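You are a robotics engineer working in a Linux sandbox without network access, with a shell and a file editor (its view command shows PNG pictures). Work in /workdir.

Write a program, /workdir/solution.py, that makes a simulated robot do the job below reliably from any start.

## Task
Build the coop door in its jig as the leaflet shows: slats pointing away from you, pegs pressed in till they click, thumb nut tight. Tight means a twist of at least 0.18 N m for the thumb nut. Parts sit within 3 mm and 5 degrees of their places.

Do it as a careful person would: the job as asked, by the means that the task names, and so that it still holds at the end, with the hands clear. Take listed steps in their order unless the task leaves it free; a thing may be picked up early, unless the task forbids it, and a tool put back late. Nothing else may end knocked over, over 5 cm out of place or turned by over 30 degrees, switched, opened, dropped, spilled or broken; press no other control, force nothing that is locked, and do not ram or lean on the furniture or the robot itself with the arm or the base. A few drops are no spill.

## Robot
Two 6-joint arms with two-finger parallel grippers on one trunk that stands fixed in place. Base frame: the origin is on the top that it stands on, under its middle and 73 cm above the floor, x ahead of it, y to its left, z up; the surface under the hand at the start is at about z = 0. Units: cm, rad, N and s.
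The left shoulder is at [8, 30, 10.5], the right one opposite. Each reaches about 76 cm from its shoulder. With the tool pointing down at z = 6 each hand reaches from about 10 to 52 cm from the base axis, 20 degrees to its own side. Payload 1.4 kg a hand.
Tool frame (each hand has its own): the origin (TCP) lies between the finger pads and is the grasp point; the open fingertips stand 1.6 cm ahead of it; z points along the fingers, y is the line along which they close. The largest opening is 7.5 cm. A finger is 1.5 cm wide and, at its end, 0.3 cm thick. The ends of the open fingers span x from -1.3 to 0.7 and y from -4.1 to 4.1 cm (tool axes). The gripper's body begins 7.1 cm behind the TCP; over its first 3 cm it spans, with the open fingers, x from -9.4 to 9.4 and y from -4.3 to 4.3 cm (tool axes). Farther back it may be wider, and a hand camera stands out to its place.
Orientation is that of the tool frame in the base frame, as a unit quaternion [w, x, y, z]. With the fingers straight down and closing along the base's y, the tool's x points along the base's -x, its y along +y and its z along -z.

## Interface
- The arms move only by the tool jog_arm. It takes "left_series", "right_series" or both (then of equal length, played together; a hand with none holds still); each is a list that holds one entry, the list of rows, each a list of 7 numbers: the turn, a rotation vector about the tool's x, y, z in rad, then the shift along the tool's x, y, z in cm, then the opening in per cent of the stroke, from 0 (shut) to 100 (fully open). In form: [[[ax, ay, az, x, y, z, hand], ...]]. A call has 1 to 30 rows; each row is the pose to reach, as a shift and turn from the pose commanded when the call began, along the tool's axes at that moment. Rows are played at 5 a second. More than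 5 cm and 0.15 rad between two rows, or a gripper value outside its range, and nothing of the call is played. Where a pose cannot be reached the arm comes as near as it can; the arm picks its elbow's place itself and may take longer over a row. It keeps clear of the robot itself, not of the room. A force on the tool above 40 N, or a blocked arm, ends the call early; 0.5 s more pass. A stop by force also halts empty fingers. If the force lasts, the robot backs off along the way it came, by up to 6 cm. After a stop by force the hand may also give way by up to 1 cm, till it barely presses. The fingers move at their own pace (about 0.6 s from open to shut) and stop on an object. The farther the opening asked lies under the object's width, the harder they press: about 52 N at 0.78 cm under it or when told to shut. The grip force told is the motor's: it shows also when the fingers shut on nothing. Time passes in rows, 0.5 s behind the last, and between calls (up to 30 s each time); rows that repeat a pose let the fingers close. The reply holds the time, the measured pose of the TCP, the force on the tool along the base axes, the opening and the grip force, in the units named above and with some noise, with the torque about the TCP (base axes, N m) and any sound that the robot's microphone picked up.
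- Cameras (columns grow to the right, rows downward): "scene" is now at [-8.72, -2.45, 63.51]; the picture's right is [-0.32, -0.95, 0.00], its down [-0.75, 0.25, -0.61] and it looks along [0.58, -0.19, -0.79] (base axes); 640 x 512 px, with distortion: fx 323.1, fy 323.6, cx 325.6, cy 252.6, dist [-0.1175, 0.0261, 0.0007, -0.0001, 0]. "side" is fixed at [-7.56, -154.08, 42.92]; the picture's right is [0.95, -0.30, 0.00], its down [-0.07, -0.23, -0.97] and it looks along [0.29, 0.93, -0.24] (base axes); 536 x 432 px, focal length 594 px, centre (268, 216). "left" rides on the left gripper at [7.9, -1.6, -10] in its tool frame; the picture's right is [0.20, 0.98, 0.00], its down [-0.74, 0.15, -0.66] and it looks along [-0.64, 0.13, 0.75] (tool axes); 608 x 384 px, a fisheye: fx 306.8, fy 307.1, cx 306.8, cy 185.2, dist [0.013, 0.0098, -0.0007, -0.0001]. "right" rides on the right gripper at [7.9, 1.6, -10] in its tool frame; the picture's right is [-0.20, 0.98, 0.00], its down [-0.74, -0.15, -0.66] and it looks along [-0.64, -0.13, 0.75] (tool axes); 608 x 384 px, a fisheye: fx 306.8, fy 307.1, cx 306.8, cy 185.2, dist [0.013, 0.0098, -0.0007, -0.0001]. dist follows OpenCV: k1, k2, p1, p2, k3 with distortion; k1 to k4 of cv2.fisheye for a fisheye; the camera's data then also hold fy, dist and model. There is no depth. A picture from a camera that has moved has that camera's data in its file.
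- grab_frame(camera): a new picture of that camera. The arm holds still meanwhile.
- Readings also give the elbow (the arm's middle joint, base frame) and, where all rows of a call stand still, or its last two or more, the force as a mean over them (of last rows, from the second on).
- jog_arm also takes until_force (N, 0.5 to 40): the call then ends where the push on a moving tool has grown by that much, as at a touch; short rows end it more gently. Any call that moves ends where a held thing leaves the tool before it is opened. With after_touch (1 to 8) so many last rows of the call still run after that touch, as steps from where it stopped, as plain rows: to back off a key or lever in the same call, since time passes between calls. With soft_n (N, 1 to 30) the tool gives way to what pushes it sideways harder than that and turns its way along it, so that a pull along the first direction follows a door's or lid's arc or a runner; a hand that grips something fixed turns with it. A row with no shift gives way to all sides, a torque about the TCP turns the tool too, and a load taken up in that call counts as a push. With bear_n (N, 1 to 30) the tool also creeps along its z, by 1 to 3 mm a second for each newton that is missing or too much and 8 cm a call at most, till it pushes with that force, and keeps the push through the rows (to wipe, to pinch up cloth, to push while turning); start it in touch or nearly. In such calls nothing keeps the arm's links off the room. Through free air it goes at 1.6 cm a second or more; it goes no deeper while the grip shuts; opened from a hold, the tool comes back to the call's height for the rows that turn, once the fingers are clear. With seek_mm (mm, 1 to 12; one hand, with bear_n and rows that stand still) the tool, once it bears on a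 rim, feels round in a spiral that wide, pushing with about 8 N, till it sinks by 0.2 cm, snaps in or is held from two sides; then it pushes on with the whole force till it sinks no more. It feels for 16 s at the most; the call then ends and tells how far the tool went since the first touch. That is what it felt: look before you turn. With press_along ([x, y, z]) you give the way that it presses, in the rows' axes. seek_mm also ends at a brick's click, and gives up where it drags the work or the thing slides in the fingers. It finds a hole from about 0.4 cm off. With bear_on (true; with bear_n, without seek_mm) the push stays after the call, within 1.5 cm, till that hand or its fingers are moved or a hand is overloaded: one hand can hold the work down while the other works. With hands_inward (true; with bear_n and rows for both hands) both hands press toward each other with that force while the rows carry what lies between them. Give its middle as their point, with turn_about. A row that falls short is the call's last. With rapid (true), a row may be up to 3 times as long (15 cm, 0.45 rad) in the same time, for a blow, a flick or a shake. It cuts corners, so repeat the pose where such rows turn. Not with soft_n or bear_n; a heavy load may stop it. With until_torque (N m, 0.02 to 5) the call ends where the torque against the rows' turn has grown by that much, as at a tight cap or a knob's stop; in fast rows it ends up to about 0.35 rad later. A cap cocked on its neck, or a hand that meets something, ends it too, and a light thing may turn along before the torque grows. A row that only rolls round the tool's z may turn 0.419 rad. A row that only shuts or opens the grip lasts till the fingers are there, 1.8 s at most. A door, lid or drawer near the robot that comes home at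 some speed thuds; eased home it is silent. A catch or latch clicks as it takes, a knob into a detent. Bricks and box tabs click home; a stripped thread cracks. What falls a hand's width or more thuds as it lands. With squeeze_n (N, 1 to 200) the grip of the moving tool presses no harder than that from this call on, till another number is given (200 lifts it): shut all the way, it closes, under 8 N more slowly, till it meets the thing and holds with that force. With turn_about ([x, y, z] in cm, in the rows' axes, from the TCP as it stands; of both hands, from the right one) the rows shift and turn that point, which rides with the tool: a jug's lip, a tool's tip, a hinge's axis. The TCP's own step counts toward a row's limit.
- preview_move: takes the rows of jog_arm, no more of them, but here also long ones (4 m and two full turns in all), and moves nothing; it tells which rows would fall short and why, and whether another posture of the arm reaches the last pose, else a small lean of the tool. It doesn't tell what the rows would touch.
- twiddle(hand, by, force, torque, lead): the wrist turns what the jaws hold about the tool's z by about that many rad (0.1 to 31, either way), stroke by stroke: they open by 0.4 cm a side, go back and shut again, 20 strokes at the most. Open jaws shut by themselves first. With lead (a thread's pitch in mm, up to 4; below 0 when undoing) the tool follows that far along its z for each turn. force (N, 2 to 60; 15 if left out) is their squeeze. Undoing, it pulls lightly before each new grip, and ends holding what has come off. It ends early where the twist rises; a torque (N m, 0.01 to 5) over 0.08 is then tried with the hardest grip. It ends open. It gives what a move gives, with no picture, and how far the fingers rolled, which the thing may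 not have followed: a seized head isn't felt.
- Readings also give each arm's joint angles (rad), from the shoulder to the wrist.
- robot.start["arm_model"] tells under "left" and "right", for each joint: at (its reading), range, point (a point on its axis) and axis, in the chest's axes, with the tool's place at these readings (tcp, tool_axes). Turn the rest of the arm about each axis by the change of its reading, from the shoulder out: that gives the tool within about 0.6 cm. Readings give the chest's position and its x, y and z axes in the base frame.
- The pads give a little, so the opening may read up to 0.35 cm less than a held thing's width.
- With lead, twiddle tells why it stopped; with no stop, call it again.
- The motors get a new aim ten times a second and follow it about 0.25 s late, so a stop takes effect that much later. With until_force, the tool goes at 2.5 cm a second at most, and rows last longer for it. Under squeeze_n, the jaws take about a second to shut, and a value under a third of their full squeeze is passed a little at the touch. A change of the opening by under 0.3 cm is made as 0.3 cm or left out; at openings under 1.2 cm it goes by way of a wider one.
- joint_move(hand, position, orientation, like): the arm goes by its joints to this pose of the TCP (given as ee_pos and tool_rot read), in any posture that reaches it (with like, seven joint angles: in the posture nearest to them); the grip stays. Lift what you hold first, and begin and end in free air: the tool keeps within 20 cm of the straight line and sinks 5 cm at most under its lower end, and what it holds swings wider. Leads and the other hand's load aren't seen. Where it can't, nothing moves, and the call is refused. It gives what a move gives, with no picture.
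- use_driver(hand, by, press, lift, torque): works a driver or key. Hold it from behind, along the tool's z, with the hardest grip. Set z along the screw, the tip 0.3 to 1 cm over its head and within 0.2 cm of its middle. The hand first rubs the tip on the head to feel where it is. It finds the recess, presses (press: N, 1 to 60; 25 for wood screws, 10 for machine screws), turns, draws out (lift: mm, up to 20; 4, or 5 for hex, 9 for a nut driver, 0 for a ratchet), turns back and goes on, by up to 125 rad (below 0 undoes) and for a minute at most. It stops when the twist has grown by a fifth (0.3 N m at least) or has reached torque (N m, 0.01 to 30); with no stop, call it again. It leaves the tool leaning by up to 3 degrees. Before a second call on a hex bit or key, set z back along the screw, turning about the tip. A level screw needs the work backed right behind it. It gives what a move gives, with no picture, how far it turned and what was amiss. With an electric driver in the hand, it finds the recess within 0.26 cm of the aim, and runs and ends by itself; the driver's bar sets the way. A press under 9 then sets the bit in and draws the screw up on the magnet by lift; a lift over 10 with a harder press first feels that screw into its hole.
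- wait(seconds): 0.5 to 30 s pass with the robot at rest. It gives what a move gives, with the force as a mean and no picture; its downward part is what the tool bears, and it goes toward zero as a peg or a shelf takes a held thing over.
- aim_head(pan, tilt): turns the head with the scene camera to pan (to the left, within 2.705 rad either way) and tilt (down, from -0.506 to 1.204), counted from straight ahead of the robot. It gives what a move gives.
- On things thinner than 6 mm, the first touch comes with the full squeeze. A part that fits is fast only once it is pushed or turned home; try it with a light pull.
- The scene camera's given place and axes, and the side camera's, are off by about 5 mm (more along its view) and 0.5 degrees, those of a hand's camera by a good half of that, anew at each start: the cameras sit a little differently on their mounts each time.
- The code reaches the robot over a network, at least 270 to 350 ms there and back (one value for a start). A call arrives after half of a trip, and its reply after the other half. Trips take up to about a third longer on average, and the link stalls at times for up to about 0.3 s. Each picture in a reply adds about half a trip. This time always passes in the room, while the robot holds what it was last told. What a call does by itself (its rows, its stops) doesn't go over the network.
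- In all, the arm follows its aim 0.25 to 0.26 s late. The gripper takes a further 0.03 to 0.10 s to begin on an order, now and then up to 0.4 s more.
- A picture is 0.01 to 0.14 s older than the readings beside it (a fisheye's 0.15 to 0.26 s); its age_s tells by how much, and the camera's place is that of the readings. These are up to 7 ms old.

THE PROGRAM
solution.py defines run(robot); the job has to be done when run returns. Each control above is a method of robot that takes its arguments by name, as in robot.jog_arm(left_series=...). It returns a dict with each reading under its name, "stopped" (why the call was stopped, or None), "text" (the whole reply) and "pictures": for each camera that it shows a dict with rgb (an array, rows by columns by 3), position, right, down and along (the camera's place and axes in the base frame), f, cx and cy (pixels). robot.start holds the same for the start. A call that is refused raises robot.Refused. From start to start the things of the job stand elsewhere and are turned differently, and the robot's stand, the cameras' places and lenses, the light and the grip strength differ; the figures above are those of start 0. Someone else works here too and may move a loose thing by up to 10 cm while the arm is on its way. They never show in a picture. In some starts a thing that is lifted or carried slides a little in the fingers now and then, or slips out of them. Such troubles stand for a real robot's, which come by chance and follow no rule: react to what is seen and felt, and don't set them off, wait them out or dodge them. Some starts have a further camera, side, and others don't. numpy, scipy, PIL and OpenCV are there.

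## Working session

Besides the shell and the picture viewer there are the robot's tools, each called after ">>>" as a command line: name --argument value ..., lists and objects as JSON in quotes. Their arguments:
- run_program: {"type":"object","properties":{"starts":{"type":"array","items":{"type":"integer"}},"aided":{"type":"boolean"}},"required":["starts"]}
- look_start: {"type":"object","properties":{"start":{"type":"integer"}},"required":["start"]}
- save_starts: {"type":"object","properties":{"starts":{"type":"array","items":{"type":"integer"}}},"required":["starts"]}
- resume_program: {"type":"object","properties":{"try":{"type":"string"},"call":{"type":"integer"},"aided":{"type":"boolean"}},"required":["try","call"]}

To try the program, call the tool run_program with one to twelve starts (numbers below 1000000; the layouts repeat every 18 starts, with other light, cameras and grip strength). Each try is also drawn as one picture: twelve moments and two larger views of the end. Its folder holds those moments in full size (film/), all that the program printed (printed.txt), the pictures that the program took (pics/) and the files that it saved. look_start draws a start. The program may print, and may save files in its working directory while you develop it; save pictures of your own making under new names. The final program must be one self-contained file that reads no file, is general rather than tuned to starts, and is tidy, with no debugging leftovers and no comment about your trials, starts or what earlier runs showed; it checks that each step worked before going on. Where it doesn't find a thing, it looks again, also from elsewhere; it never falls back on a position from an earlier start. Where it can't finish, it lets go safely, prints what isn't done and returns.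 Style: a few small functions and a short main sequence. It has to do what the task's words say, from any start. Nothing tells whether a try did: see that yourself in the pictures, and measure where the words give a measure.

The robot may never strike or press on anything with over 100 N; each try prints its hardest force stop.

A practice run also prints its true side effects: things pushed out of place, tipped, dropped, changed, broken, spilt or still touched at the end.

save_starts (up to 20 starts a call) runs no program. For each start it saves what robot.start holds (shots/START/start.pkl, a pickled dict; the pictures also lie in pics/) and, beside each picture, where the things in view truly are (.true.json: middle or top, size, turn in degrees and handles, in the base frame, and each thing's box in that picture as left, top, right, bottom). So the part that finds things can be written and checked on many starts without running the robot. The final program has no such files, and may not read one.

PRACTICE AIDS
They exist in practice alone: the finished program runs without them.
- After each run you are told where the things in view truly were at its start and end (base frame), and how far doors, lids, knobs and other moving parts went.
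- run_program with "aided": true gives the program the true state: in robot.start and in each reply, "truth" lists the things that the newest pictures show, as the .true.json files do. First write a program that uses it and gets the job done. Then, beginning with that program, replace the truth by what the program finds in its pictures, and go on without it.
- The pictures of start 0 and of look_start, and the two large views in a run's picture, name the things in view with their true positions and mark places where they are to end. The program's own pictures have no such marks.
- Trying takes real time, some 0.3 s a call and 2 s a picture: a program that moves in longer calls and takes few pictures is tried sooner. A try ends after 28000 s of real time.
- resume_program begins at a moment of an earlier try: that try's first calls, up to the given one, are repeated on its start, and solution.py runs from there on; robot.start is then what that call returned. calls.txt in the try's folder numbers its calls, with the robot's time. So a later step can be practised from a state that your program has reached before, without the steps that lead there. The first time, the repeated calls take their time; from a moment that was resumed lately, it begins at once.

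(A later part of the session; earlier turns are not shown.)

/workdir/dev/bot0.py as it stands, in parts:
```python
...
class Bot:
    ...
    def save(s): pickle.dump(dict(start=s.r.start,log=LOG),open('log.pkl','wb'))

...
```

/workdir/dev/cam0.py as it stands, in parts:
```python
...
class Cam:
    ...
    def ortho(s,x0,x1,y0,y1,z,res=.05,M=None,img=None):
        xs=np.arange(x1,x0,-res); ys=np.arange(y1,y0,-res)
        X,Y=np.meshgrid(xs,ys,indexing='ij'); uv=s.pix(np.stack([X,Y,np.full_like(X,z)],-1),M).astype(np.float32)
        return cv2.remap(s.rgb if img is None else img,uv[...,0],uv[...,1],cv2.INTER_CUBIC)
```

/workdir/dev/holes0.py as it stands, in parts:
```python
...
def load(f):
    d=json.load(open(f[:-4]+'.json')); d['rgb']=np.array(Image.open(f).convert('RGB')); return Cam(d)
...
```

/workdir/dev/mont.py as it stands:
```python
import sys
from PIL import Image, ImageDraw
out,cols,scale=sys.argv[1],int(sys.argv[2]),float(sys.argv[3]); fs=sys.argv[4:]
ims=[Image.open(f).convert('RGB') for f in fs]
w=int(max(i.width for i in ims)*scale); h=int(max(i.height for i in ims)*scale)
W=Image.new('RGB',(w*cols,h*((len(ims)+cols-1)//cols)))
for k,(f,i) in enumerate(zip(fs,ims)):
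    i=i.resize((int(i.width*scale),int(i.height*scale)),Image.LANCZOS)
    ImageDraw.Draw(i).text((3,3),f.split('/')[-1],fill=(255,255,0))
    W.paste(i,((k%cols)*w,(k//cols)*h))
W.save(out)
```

View /workdir/start0/pics/000_scene.png

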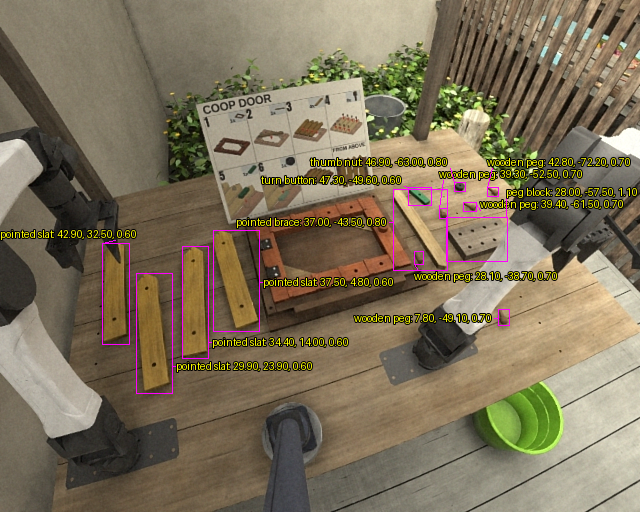

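```bash
cd /workdir
python3 - <<'E'
import json
d=json.load(open('shots/0/pics/000_scene.true.json'))
for t in (d if isinstance(d,list) else d['things']): print(t)
E
ls runs/005_start0/pics | head -80
```

```text
{'name': 'pointed brace', 'centre': [37.0, -43.5, 0.8], 'size': [28.1, 3.2, 1.6], 'yaw': 0.0, 'tilt': 0, 'foot_top_z': [0.0, 1.7], 'box': [393, 189, 447, 270]}
{'name': 'pointed slat', 'centre': [37.5, 4.8, 0.6], 'size': [4.8, 28.2, 1.2], 'yaw': -86.0, 'tilt': 0, 'foot_top_z': [0.0, 1.2], 'box': [213, 230, 259, 331]}
{'name': 'pointed slat', 'centre': [34.4, 14.0, 0.6], 'size': [4.8, 28.2, 1.2], 'yaw': -94.0, 'tilt': 0, 'foot_top_z': [0.0, 1.2], 'box': [182, 246, 208, 358]}
{'name': 'pointed slat', 'centre': [29.9, 23.9, 0.6], 'size': [4.8, 28.2, 1.2], 'yaw': -86.0, 'tilt': 0, 'foot_top_z': [0.0, 1.2], 'box': [136, 273, 172, 393]}
{'name': 'pointed slat', 'centre': [42.9, 32.5, 0.6], 'size': [4.8, 28.2, 1.2], 'yaw': -86.0, 'tilt': 0, 'foot_top_z': [0.0, 1.2], 'box': [102, 243, 129, 344]}
{'name': 'turn button', 'centre': [47.3, -49.6, 0.6], 'size': [2.0, 6.8, 1.2], 'yaw': -75.0, 'tilt': 0, 'foot_top_z': [0.0, 1.2], 'box': [408, 187, 431, 205]}
{'name': 'wooden peg', 'centre': [39.4, -61.5, 0.7], 'size': [1.6, 1.6, 3.8], 'yaw': 19.0, 'tilt': 79, 'foot_top_z': [-0.5, 1.8], 'box': [463, 202, 476, 211]}
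{'name': 'wooden peg', 'centre': [39.3, -52.5, 0.7], 'size': [1.6, 1.6, 3.8], 'yaw': -15.0, 'tilt': 79, 'foot_top_z': [-0.5, 1.8], 'box': [439, 208, 447, 218]}
{'name': 'wooden peg', 'centre': [16.3, -46.4, 0.7], 'size': [1.6, 1.6, 3.8], 'yaw': 130.0, 'tilt': 79, 'foot_top_z': [-0.5, 1.8]}
{'name': 'wooden peg', 'centre': [42.8, -72.2, 0.7], 'size': [1.6, 1.6, 3.8], 'yaw': 4.0, 'tilt': 79, 'foot_top_z': [-0.5, 1.8], 'box': [487, 187, 498, 196]}
{'name': 'wooden peg', 'centre': [30.2, -69.8, 0.7], 'size': [1.6, 1.6, 3.8], 'yaw': -55.0, 'tilt': 79, 'foot_top_z': [-0.5, 1.8]}
{'name': 'wooden peg', 'centre': [28.1, -38.7, 0.7], 'size': [1.6, 1.6, 3.8], 'yaw': -8.0, 'tilt': 79, 'foot_top_z': [-0.5, 1.8], 'box': [414, 251, 423, 264]}
{'name': 'wooden peg', 'centre': [22.0, -70.3, 0.7], 'size': [1.6, 1.6, 3.8], 'yaw': 36.0, 'tilt': 79, 'foot_top_z': [-0.5, 1.8]}
{'name': 'wooden peg', 'centre': [7.8, -49.1, 0.7], 'size': [1.6, 1.6, 3.8], 'yaw': -22.0, 'tilt': 79, 'foot_top_z': [-0.5, 1.8], 'box': [498, 309, 509, 325]}
{'name': 'thumb nut', 'centre': [46.9, -63.0, 0.8], 'size': [2.8, 2.8, 1.6], 'yaw': 51.0, 'tilt': 0, 'foot_top_z': [0.0, 1.6], 'box': [454, 182, 465, 191]}
{'name': 'peg block', 'centre': [28.0, -57.5, 1.1], 'size': [16.0, 8.5, 2.2], 'yaw': -90.0, 'tilt': 0, 'foot_top_z': [0.0, 2.2], 'box': [446, 217, 507, 261]}
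000_left.json
000_left.png
000_right.json
000_right.png
000_scene.json
000_scene.png
000_side.json
000_side.png
002_right.json
002_right.png
005_right.json
005_right.png
007_right.json
007_right.png
010_right.json
010_right.png
013_right.json
013_right.png
015_right.json
015_right.png
018_right.json
018_right.png
020_right.json
020_right.png
023_right.json
023_right.png
026_right.json
026_right.png
028_right.json
028_right.png
031_right.json
031_right.png
033_right.json
033_right.png
040_scene.json
040_scene.png
041_right.json
041_right.png
043_scene.json
043_scene.png
044_right.json
044_right.png
046_scene.json
046_scene.png
047_right.json
047_right.png
049_scene.json
049_scene.png
050_right.json
050_right.png
052_scene.json
052_scene.png
053_right.json
053_right.png
```

```bash
cd /workdir && python3 dev/mont.py tmp/m.png 3 1 runs/005_start0/pics/{002,007,013,018,023,028}_right.png runs/005_start0/pics/{041,047,053}_right.png; ls tmp; python3 - <<'E'
import json,glob
import numpy as np
for s in range(18):
    d=json.load(open(f'shots/{s}/pics/000_scene.true.json')); L=d if isinstance(d,list) else d['things']
    print(s,'SL',[(round(t['centre'][0]),round(t['centre'][1]),int(t['yaw'])) for t in L if 'slat' in t['name']],'BR',[(round(t['centre'][0]),round(t['centre'][1]),int(t['yaw'])) for t in L if 'brace' in t['name']],'BT',[(round(t['centre'][0]),round(t['centre'][1]),int(t['yaw'])) for t in L if 'button' in t['name']],'NUT',[(round(t['centre'][0]),round(t['centre'][1])) for t in L if 'nut' in t['name']],'BLK',[(round(t['centre'][0]),round(t['centre'][1]),int(t['yaw'])) for t in L if 'block' in t['name']])
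    print('    ',[(round(t['centre'][0]),round(t['centre'][1]),int(t['yaw'])) for t in L if t['name']=='wooden peg'])
E
```

```text
a.png
b.png
cal.pkl
cal2.pkl
fake.py
m.png
m0.png
m1.png
m2.png
vp.pkl
0 SL [(38, 5, -86), (34, 14, -94), (30, 24, -86), (43, 32, -86)] BR [(37, -44, 0)] BT [(47, -50, -75)] NUT [(47, -63)] BLK [(28, -58, -90)]
     [(39, -62, 19), (39, -52, -15), (16, -46, 130), (43, -72, 4), (30, -70, -55), (28, -39, -8), (22, -70, 36), (8, -49, -22)]
1 SL [(44, 5, -88), (26, 13, -87), (42, 22, -87), (36, 34, 86)] BR [(28, -42, -179)] BT [(19, -55, 176)] NUT [(7, -55)] BLK [(28, -58, -90)]
     [(52, -61, -30), (56, -46, 159), (60, -61, 172), (37, -49, 34), (53, -52, -119), (41, -64, -111), (35, -69, -170), (39, -73, 14)]
2 SL [(33, 6, -88), (29, 17, -82), (38, 38, 91), (35, 27, -86)] BR [(46, -44, 2)] BT [(23, -73, -154)] NUT [(36, -69)] BLK []
     [(55, -54, -14), (19, -36, -105), (14, -64, 152), (20, -64, 101), (47, -67, -73), (18, -26, -134), (7, -47, 166), (36, -50, 138)]
3 SL [(34, 5, -90), (38, 14, -88), (24, 22, -88), (45, 34, -77)] BR [(29, -42, 4)] BT [(39, -52, 121)] NUT [(46, -59)] BLK [(28, -58, -90)]
     [(41, -64, 147), (8, -45, -120), (10, -55, 94), (56, -47, -162), (20, -29, 83), (19, -35, -116), (48, -64, -129), (26, -72, 161)]
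4 SL [(36, 4, 86), (43, 13, -89), (39, 22, -94), (42, 35, -68)] BR [(37, -44, 0)] BT [(48, -57, 133)] NUT [(34, -73)] BLK [(28, -58, -90)]
     [(41, -59, -46), (62, -46, 128), (42, -48, 23), (35, -50, -167), (33, -40, 176), (9, -44, -154), (18, -44, -44), (16, -58, -144)]
5 SL [(37, 5, -81), (38, 14, -92), (27, 24, -94), (40, 36, 97)] BR [(30, -42, 2)] BT [(40, -55, 134)] NUT [(37, -70)] BLK []
     [(57, -40, 64), (7, -44, -104), (11, -53, 89), (48, -56, -142), (18, -51, -131), (13, -59, -82), (30, -70, 109), (16, -65, -96)]
6 SL [(38, 3, -95), (30, 12, 93), (44, 20, -88), (32, 31, -102)] BR [(53, -48, 8)] BT [(15, -40, -84)] NUT [(42, -57)] BLK [(28, -58, -90)]
     [(34, -45, -51), (52, -54, 91), (38, -63, 106), (43, -38, 173), (40, -71, 162), (34, -75, -143), (54, -65, -22), (10, -44, 75)]
7 SL [(34, 6, -88), (39, 14, -90), (37, 21, -92), (47, 30, 93)] BR [(37, -44, 3)] BT [(14, -43, -94)] NUT [(43, -56)] BLK [(28, -58, -90)]
     [(37, -57, 29), (37, -74, 164), (43, -69, -22), (28, -38, -56), (50, -59, 127), (5, -54, 140), (45, -50, 34), (15, -55, -76)]
8 SL [(46, 4, -92), (42, 13, -94), (38, 23, 89), (27, 31, -87)] BR [(50, -59, -89)] BT [(12, -66, 153)] NUT [(38, -40)] BLK [(28, -58, -90)]
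     [(43, -47, 179), (32, -44, 12), (17, -53, -111), (34, -70, -170), (38, -57, 0), (19, -64, 138), (28, -40, -43), (20, -42, -176)]
9 SL [(37, 5, -87), (28, 13, -91), (50, 21, -90), (38, 34, 75)] BR [(28, -42, -8)] BT [(51, -63, 69)] NUT [(48, -47)] BLK [(28, -58, -90)]
     [(43, -50, -83), (22, -69, 156), (37, -72, 56), (44, -57, 121), (15, -55, -94), (42, -75, -156), (39, -52, 67), (14, -61, -115)]
10 SL [(36, 5, -93), (36, 13, -89), (33, 22, -91), (47, 33, 81)] BR [(38, -44, 1)] BT [(14, -42, 147)] NUT [(25, -75)] BLK [(28, -58, -90)]
     [(39, -38, 159), (44, -52, 75), (47, -39, 126), (31, -69, -147), (20, -58, 102), (36, -52, -13), (37, -64, -44), (14, -57, 64)]
11 SL [(30, 5, -92), (34, 13, -88), (54, 23, -92), (28, 33, -80)] BR [(31, -44, -180)] BT [(40, -63, 9)] NUT [(52, -64)] BLK [(28, -58, -90)]
     [(34, -69, 172), (46, -68, -127), (46, -49, 87), (12, -48, -17), (14, -69, 139), (49, -55, -35), (42, -39, -7), (11, -58, 160)]
12 SL [(37, 6, -90), (39, 13, -94), (39, 22, -91), (27, 30, -82)] BR [(35, -45, 178)] BT [(44, -68, -149)] NUT [(52, -67)] BLK [(28, -58, -90)]
     [(37, -39, -1), (34, -67, -119), (12, -47, 35), (15, -63, 68), (4, -44, 150), (38, -54, -101), (14, -68, -21), (55, -56, 118)]
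13 SL [(37, 4, -92), (45, 14, -86), (26, 22, -93), (35, 33, -77)] BR [(46, -44, -2)] BT [(62, -51, -95)] NUT [(43, -55)] BLK [(28, -58, -90)]
     [(26, -75, 25), (46, -70, 121), (42, -50, -24), (54, -53, -61), (10, -50, -8), (12, -41, 1), (38, -58, 142), (25, -44, -121)]
14 SL [(38, 5, -94), (35, 14, -89), (27, 23, -80), (38, 34, -90)] BR [(41, -43, 0)] BT [(22, -44, -166)] NUT [(52, -58)] BLK [(33, -62, -95)]
     [(53, -67, -30), (48, -71, 63), (44, -48, 98), (27, -64, -92), (39, -59, -95), (16, -52, 130), (55, -51, -30), (30, -49, -39)]
15 SL [(24, 7, 89), (40, 14, -90), (43, 25, -73), (32, 37, 88)] BR [(23, -45, 176)] BT [(42, -52, 134)] NUT [(56, -52)] BLK [(28, -58, -90)]
     [(21, -72, -61), (18, -63, -137), (38, -39, 15), (18, -51, 160), (43, -46, -139), (42, -72, 131), (44, -66, -15), (38, -61, 158)]
16 SL [(34, 6, -93), (39, 13, -90), (33, 22, 96), (36, 34, 80)] BR [(45, -43, -1)] BT [(40, -53, -37)] NUT [(39, -62)] BLK [(28, -58, -90)]
     [(20, -64, -11), (30, -69, 174), (56, -58, -38), (26, -42, 167), (27, -39, -115), (14, -24, -5), (48, -71, -115), (49, -50, -107)]
17 SL [(34, 5, -87), (24, 13, 89), (57, 18, 94), (38, 31, -115)] BR [(55, -51, -48)] BT [(55, -70, 136)] NUT [(15, -40)] BLK [(28, -58, -90)]
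     [(16, -24, -95), (39, -53, 164), (16, -58, 114), (24, -44, 6), (40, -64, -103), (39, -72, -135), (12, -72, -116), (18, -69, -12)]
```

View /workdir/tmp/m.png

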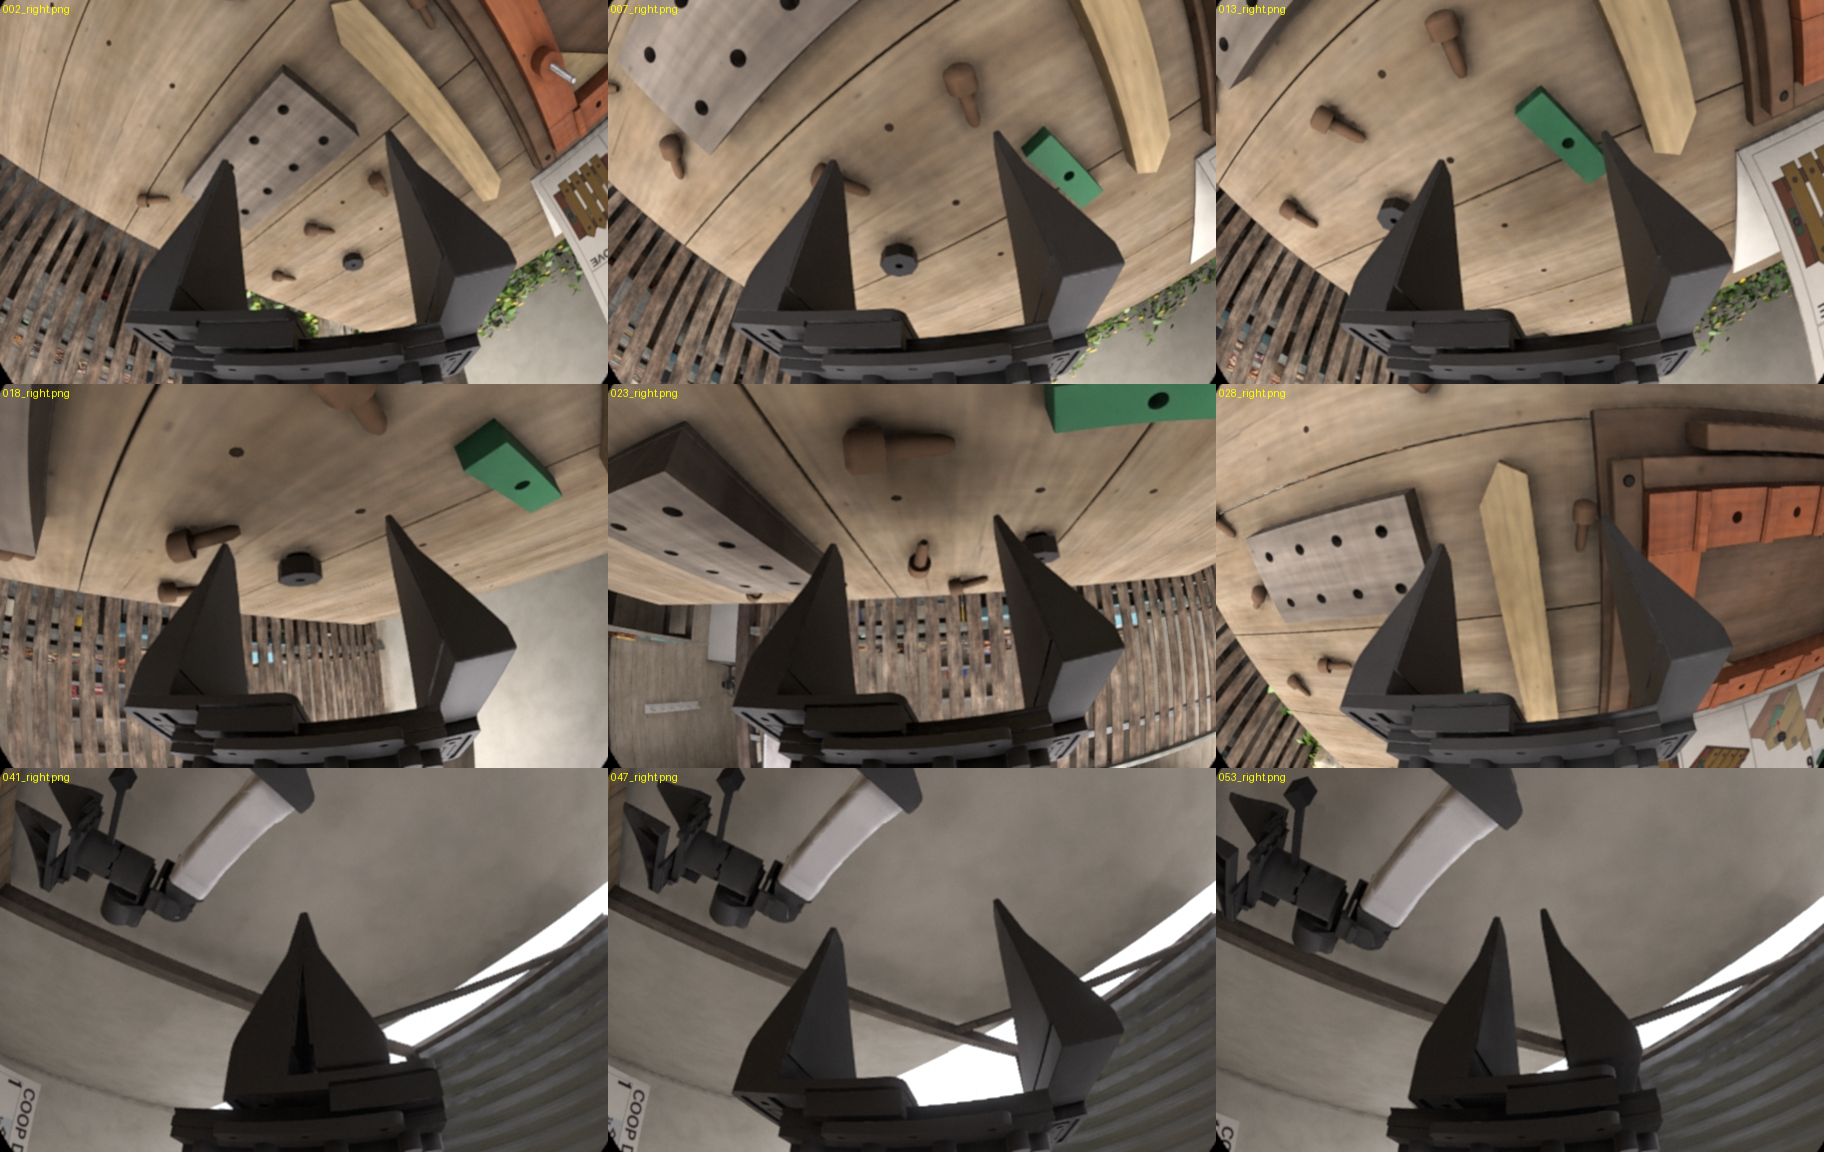

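```bash
cd /workdir && cat > dev/b1.py <<'E'
import sys; sys.path.insert(0,'/workdir/dev')
from holes0 import *
np.set_printoptions(suppress=True,linewidth=200,precision=2)
ims=[]
for s in range(18):
    c=load(f'shots/{s}/pics/000_scene.png'); o=c.ortho(-2,72,-82,46,0.8,.25); ims.append(o)
W=np.vstack([np.hstack(ims[i*3:i*3+3]) for i in range(6)]); Image.fromarray(W).save('tmp/a.png'); print(W.shape)
E
python3 dev/b1.py
```

```text
(1776, 1536, 3)
```

View /workdir/tmp/a.png

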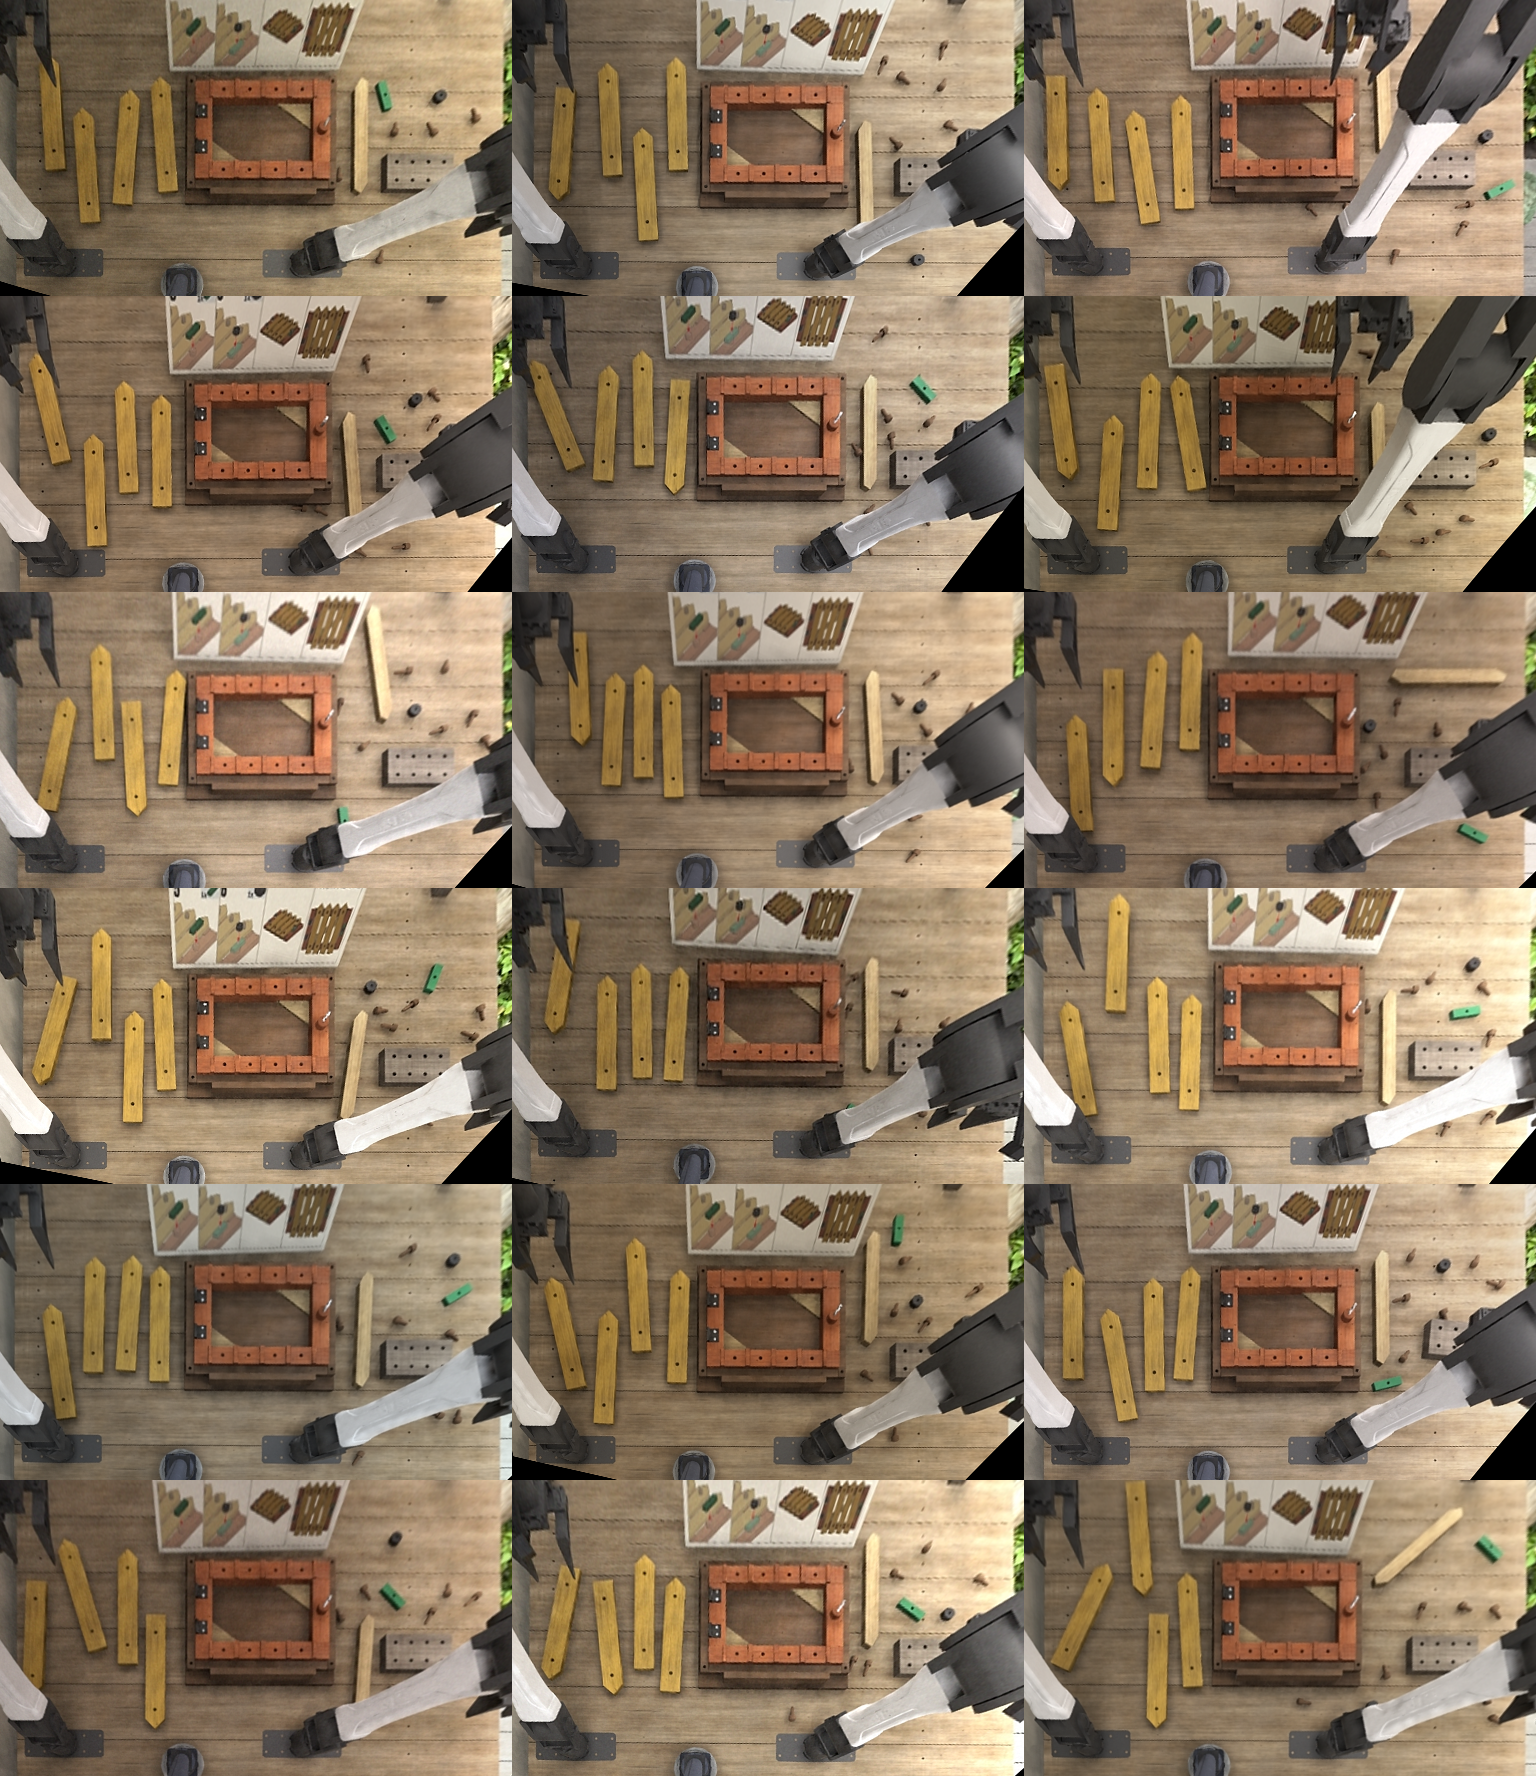

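```bash
cd /workdir && cat > dev/b2.py <<'E'
import sys; sys.path.insert(0,'/workdir/dev')
from holes0 import *
def feats(o):
    l=np.log(cv2.GaussianBlur(o.astype(np.float32),(0,0),.8)+4)
    F=np.stack([l.mean(2),l[...,0]-l[...,1],l[...,1]-l[...,2]],-1); F-=np.median(F.reshape(-1,3),0)
    return np.hstack([np.clip(128+F[...,i]*g,0,255) for i,g in enumerate([130,400,400])]).astype(np.uint8)
rows=[]
for s in (5,8,16):
    c=load(f'shots/{s}/pics/000_scene.png'); rows.append(feats(c.ortho(-2,72,-82,46,0.8,.21))[:,:1824])
for n in ('002','028'):
    rows.append(feats(load(f'runs/005_start0/pics/{n}_right.png').rgb))
W=np.vstack(rows); Image.fromarray(W).save('tmp/a.png'); print(W.shape)
E
python3 dev/b2.py; python3 dev/mont.py tmp/m.png 3 1 shots/{2,5,15}/pics/000_left.png shots/0/pics/000_side.png
```

```text
(1827, 1824)
```

View /workdir/tmp/a.png

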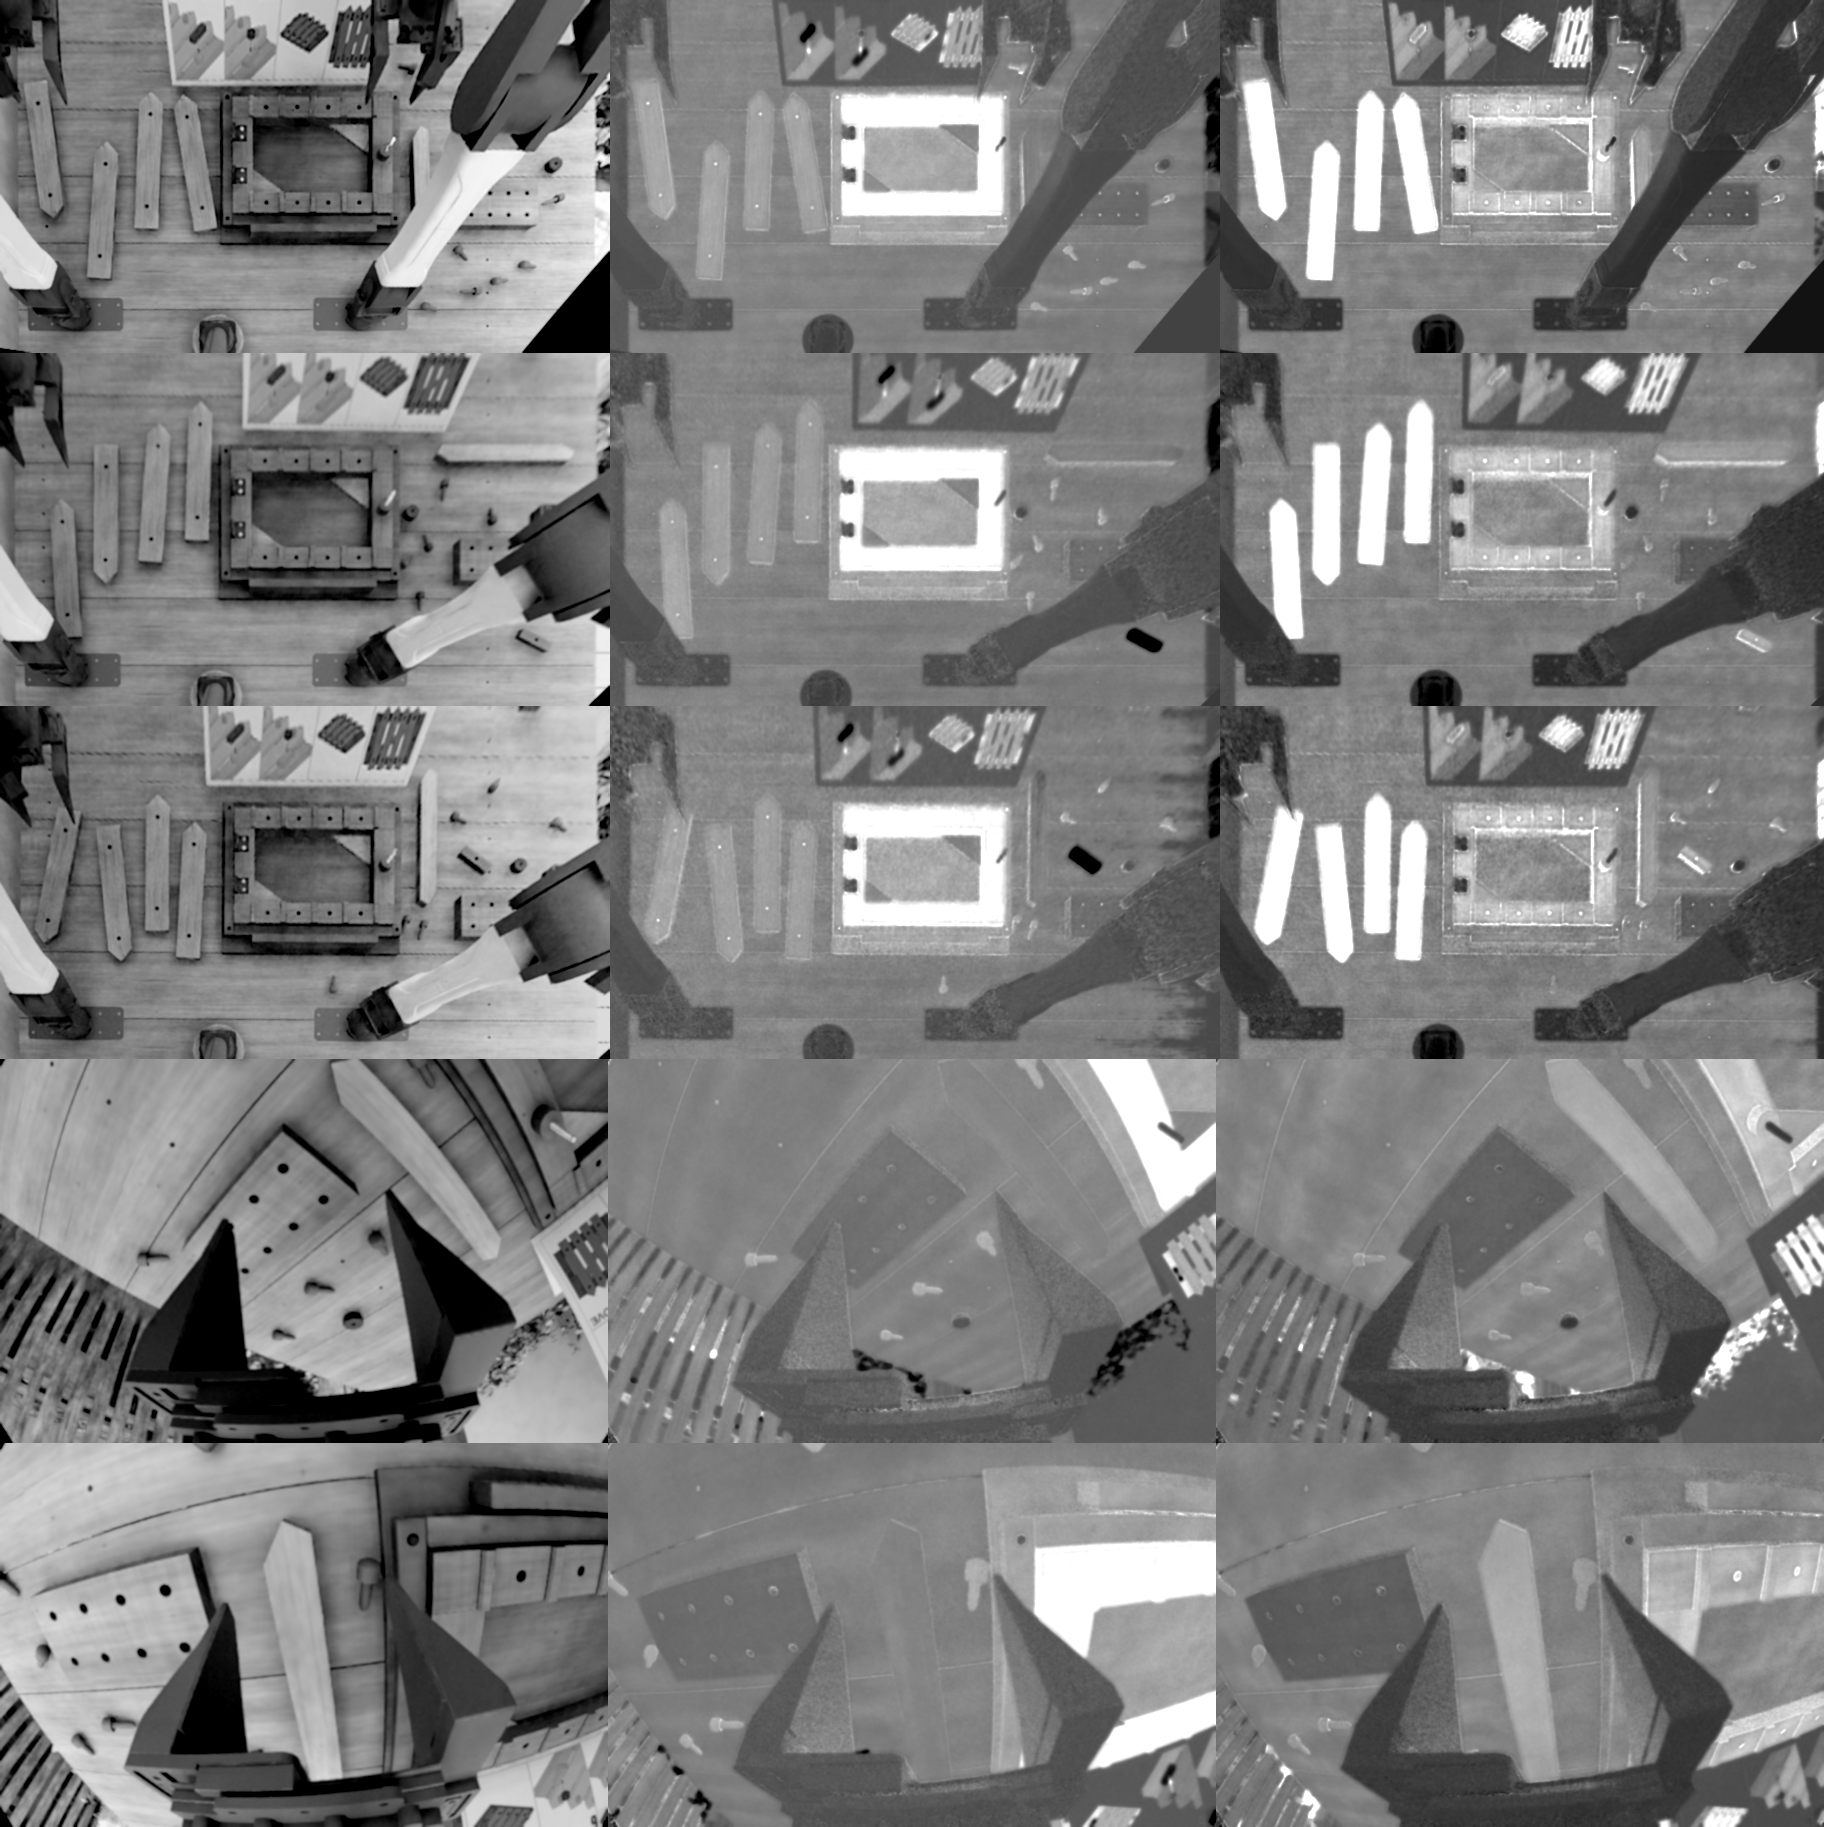

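View /workdir/tmp/m.png

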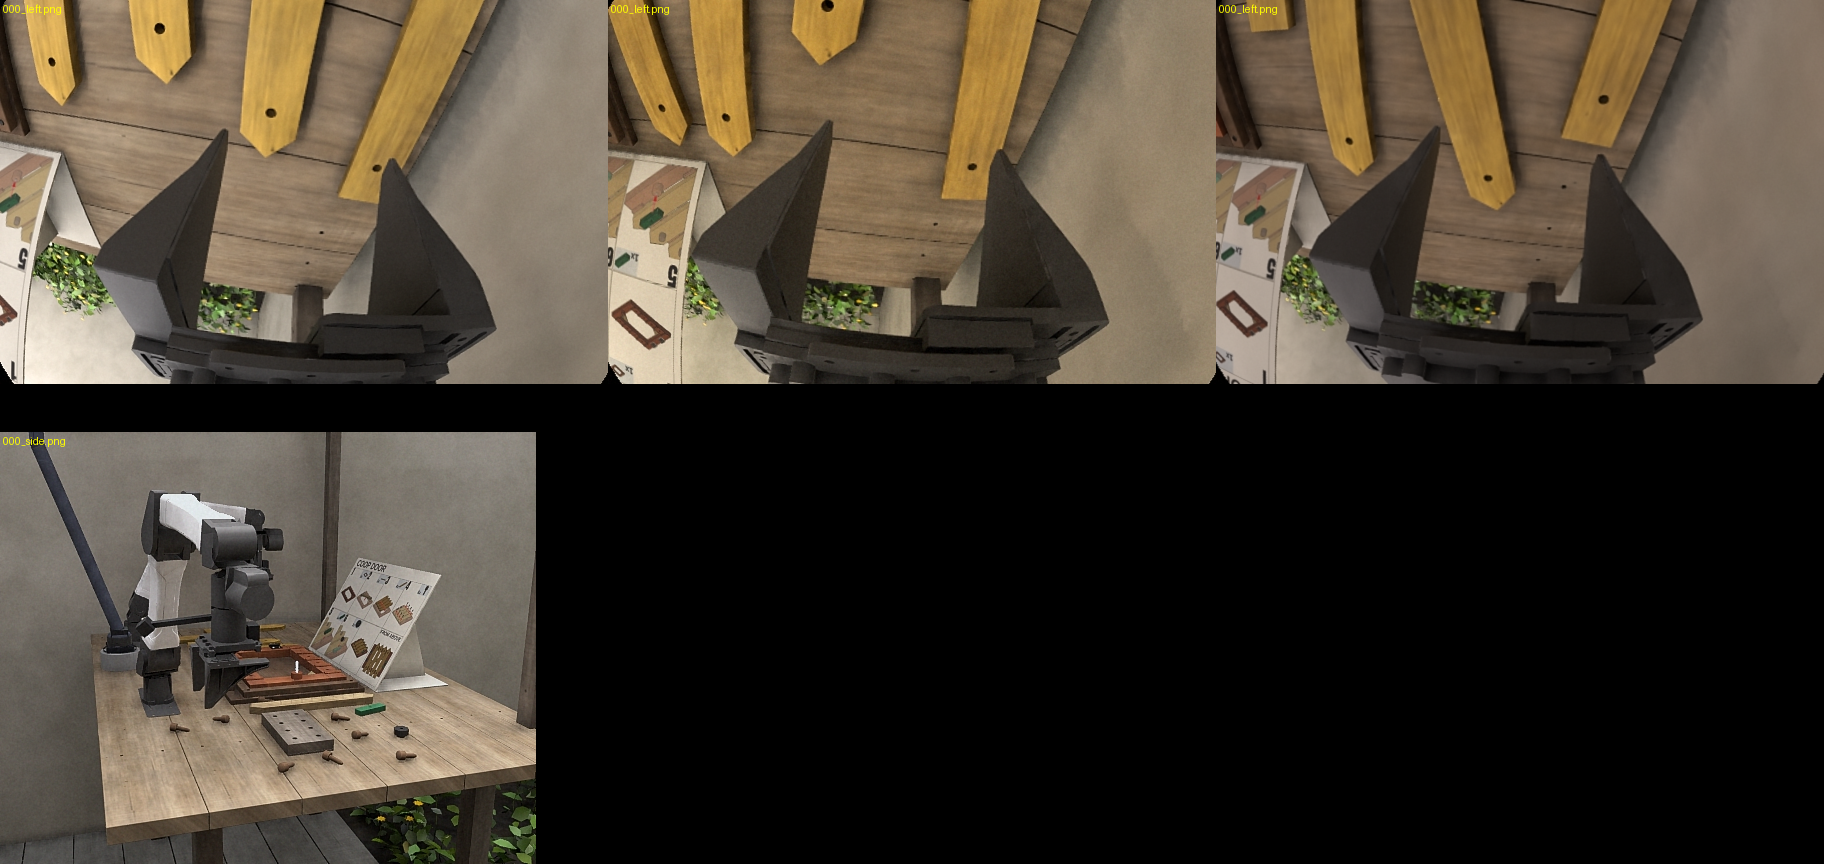

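```bash
cd /workdir && mkdir -p src && python3 - <<'E'
import pickle,numpy as np,scipy,cv2
print(scipy.__version__,np.__version__,cv2.__version__)
st=pickle.load(open('shots/0/start.pkl','rb'))
print(st['arm_model']['right'])
print({k:v for k,v in st['pictures']['right'].items() if k!='rgb'})
print([k for k in st])
D=pickle.load(open('runs/008_start2/log.pkl','rb'))
print(D['log'][0]['reply']['text']); print(D['log'][3]['reply']['text'][:600]); print(D['log'][3]['reply'].get('truth'))
E
cat tmp/fake.py; cat runs/008_start2/calls.txt | head -5; du -sh runs; df -h . | tail -1
```

```text
1.16.1 2.3.5 4.12.0
{'at': [-1.36659, 0.29095, 0.0, 1.46538, 1.37567, 1.57184, -1.35577], 'range': [[-2.58309, 3.01942], [-1.53589, 2.05949], [0.0, 0.0], [0.03491, 3.05433], [-1.53589, 1.53589], [0.03491, 3.10669], [-2.05949, 2.05949]], 'point': [[6.0, -30.0, -4.09], [6.41, -31.96, 0.0], [6.41, -31.96, 0.0], [7.94, -39.37, 25.29], [13.05, -64.04, 26.67], [13.86, -67.97, 19.31], [13.07, -64.14, 15.74]], 'axis': [[0.0, 0.0, 1.0], [0.9792, 0.2028, 0.0], [0.0, 0.0, 0.0], [0.9792, 0.2028, 0.0], [0.9792, 0.2028, 0.0], [-0.2028, 0.9792, -0.0096], [0.0009, -0.0097, -1.0]], 'slides': [False, False, False, False, False, False, False], 'tcp': [8.68, -64.22, 2.64], 'tool_axes': [[-0.9999, 0.0108, -0.001], [0.0108, 0.9999, -0.0096], [0.0009, -0.0097, -1.0]]}
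{'position': array([  0.82, -62.47,  23.23]), 'right': array([ 0.213 ,  0.977 , -0.0075]), 'down': array([ 0.7365, -0.1555,  0.6582]), 'along': array([ 0.642 , -0.1458, -0.7527]), 'f': 306.8, 'cx': 306.8, 'cy': 185.2, 'fy': 307.1, 'dist': array([ 0.013 ,  0.0098, -0.0007, -0.0001]), 'model': 'fisheye', 'age_s': 0.248}
['stopped', 'text', 't', 'left_ee_pos', 'left_tool_rot', 'left_wrist_force', 'left_ft_torque', 'left_gripper_width', 'left_grasp_force', 'left_joint angles', 'left_elbow', 'right_ee_pos', 'right_tool_rot', 'right_wrist_force', 'right_ft_torque', 'right_gripper_width', 'right_grasp_force', 'right_joint angles', 'right_elbow', 'chest position', 'chest axes', 'head pan, tilt', 'pictures', 'arm_model']
t: 1.5
left_ee_pos: [39.91, 29.61, 13.05]
left_tool_rot: [0.004, -0.004, 1.0, -0.004]
left_wrist_force: [0.3, 1.0, 0.0]
left_ft_torque: [0.01, -0.02, 0.02]
left_gripper_width: 7.51
left_grasp_force: 0.1
left_joint angles: [0.005, 0.433, 0.0, 1.274, 1.428, 1.562, 0.014]
left_elbow: [19.1, 29.9, 34.51]
right_ee_pos: [31.89, -29.91, 14.88]
right_tool_rot: [0.038, 0.003, 0.999, 0.003]
right_wrist_force: [4.3, 1.2, 2.0]
right_ft_torque: [0.03, 0.04, -0.02]
right_gripper_width: 7.51
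right_grasp_force: 0.0
right_joint angles: [-0.002, 0.051, 0.0, 1.669, 1.346, 1.566, 0.005]
right_elbow: [9.28, -30.01, 36.91]
right joints allow a turn about the tool's z of: [2.094, -2.094]
chest position: [0.01, -0.02, 10.5]
chest axes: [[1.0, 0.0, 0.0], [0.0, 1.0, 0.0], [0.0, 0.0, 1.0]]
head pan, tilt: [-0.286, 0.948]
taken
[{'name': 'pointed brace', 'centre': [46.3, -43.5, 0.8], 'size': [28.1, 3.2, 1.6], 'yaw': 2.0, 'tilt': 0, 'foot_top_z': [0.0, 1.7]}, {'name': 'pointed slat', 'centre': [33.0, 6.4, 0.6], 'size': [4.8, 28.2, 1.2], 'yaw': -88.0, 'tilt': 0, 'foot_top_z': [0.0, 1.2]}, {'name': 'pointed slat', 'centre': [29.4, 16.6, 0.6], 'size': [4.8, 28.2, 1.2], 'yaw': -82.0, 'tilt': 0, 'foot_top_z': [0.0, 1.2]}, {'name': 'pointed slat', 'centre': [38.0, 37.8, 0.6], 'size': [4.8, 28.2, 1.2], 'yaw': 91.0, 'tilt': 0, 'foot_top_z': [0.0, 1.2]}, {'name': 'pointed slat', 'centre': [34.9, 26.9, 0.6], 'size': [4.8, 28.2, 1.2], 'yaw': -86.0, 'tilt': 0, 'foot_top_z': [0.0, 1.2]}, {'name': 'turn button', 'centre': [23.3, -73.0, 0.6], 'size': [2.0, 6.8, 1.2], 'yaw': -154.0, 'tilt': 0, 'foot_top_z': [0.0, 1.2]}, {'name': 'wooden peg', 'centre': [54.8, -54.5, 0.7], 'size': [1.6, 1.6, 3.8], 'yaw': -14.0, 'tilt': 79, 'foot_top_z': [-0.5, 1.8]}, {'name': 'wooden peg', 'centre': [19.0, -35.6, 0.7], 'size': [1.6, 1.6, 3.8], 'yaw': -105.0, 'tilt': 79, 'foot_top_z': [-0.5, 1.8]}, {'name': 'wooden peg', 'centre': [13.7, -63.6, 0.7], 'size': [1.6, 1.6, 3.8], 'yaw': 152.0, 'tilt': 79, 'foot_top_z': [-0.5, 1.8]}, {'name': 'wooden peg', 'centre': [19.5, -64.3, 0.7], 'size': [1.6, 1.6, 3.8], 'yaw': 101.0, 'tilt': 79, 'foot_top_z': [-0.5, 1.8]}, {'name': 'wooden peg', 'centre': [47.3, -66.8, 0.7], 'size': [1.6, 1.6, 3.8], 'yaw': -73.0, 'tilt': 79, 'foot_top_z': [-0.5, 1.8]}, {'name': 'wooden peg',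 'centre': [18.5, -26.0, 0.7], 'size': [1.6, 1.6, 3.8], 'yaw': -134.0, 'tilt': 79, 'foot_top_z': [-0.5, 1.8]}, {'name': 'wooden peg', 'centre': [6.6, -46.6, 0.7], 'size': [1.6, 1.6, 3.8], 'yaw': 166.0, 'tilt': 79, 'foot_top_z': [-0.5, 1.8]}, {'name': 'wooden peg', 'centre': [36.3, -49.5, 0.7], 'size': [1.6, 1.6, 3.8], 'yaw': 138.0, 'tilt': 79, 'foot_top_z': [-0.5, 1.8]}, {'name': 'thumb nut', 'centre': [36.4, -69.2, 0.8], 'size': [2.8, 2.8, 1.6], 'yaw': -76.0, 'tilt': 0, 'foot_top_z': [0.0, 1.6]}, {'name': 'door frame', 'centre': [37.0, -19.0, 4.3], 'size': [32.0, 23.0, 6.2], 'yaw': -90.0, 'tilt': 0, 'foot_top_z': [1.2, 7.4]}]
exec(open('solution.py').read())
class R:
    def __init__(s,n): s.start=pickle.load(open(f'shots/{n}/start.pkl','rb')); s.t=time.time(); s.n=0
    def jog_arm(s,**k): s.n+=1; return s.start
    def grab_frame(s,**k): s.n+=1; return {}
for n in(5,7,10):
    r=R(n); main(r,Bot(r)); print(n,r.n,time.time()-r.t,flush=True)
1 1.5 s jog_arm
2 3.4 s jog_arm
3 4.9 s jog_arm
4 5.2 s grab_frame
5 6.9 s jog_arm
410M	runs
/dev/vda        252G  1.9G   80G   3% /
```

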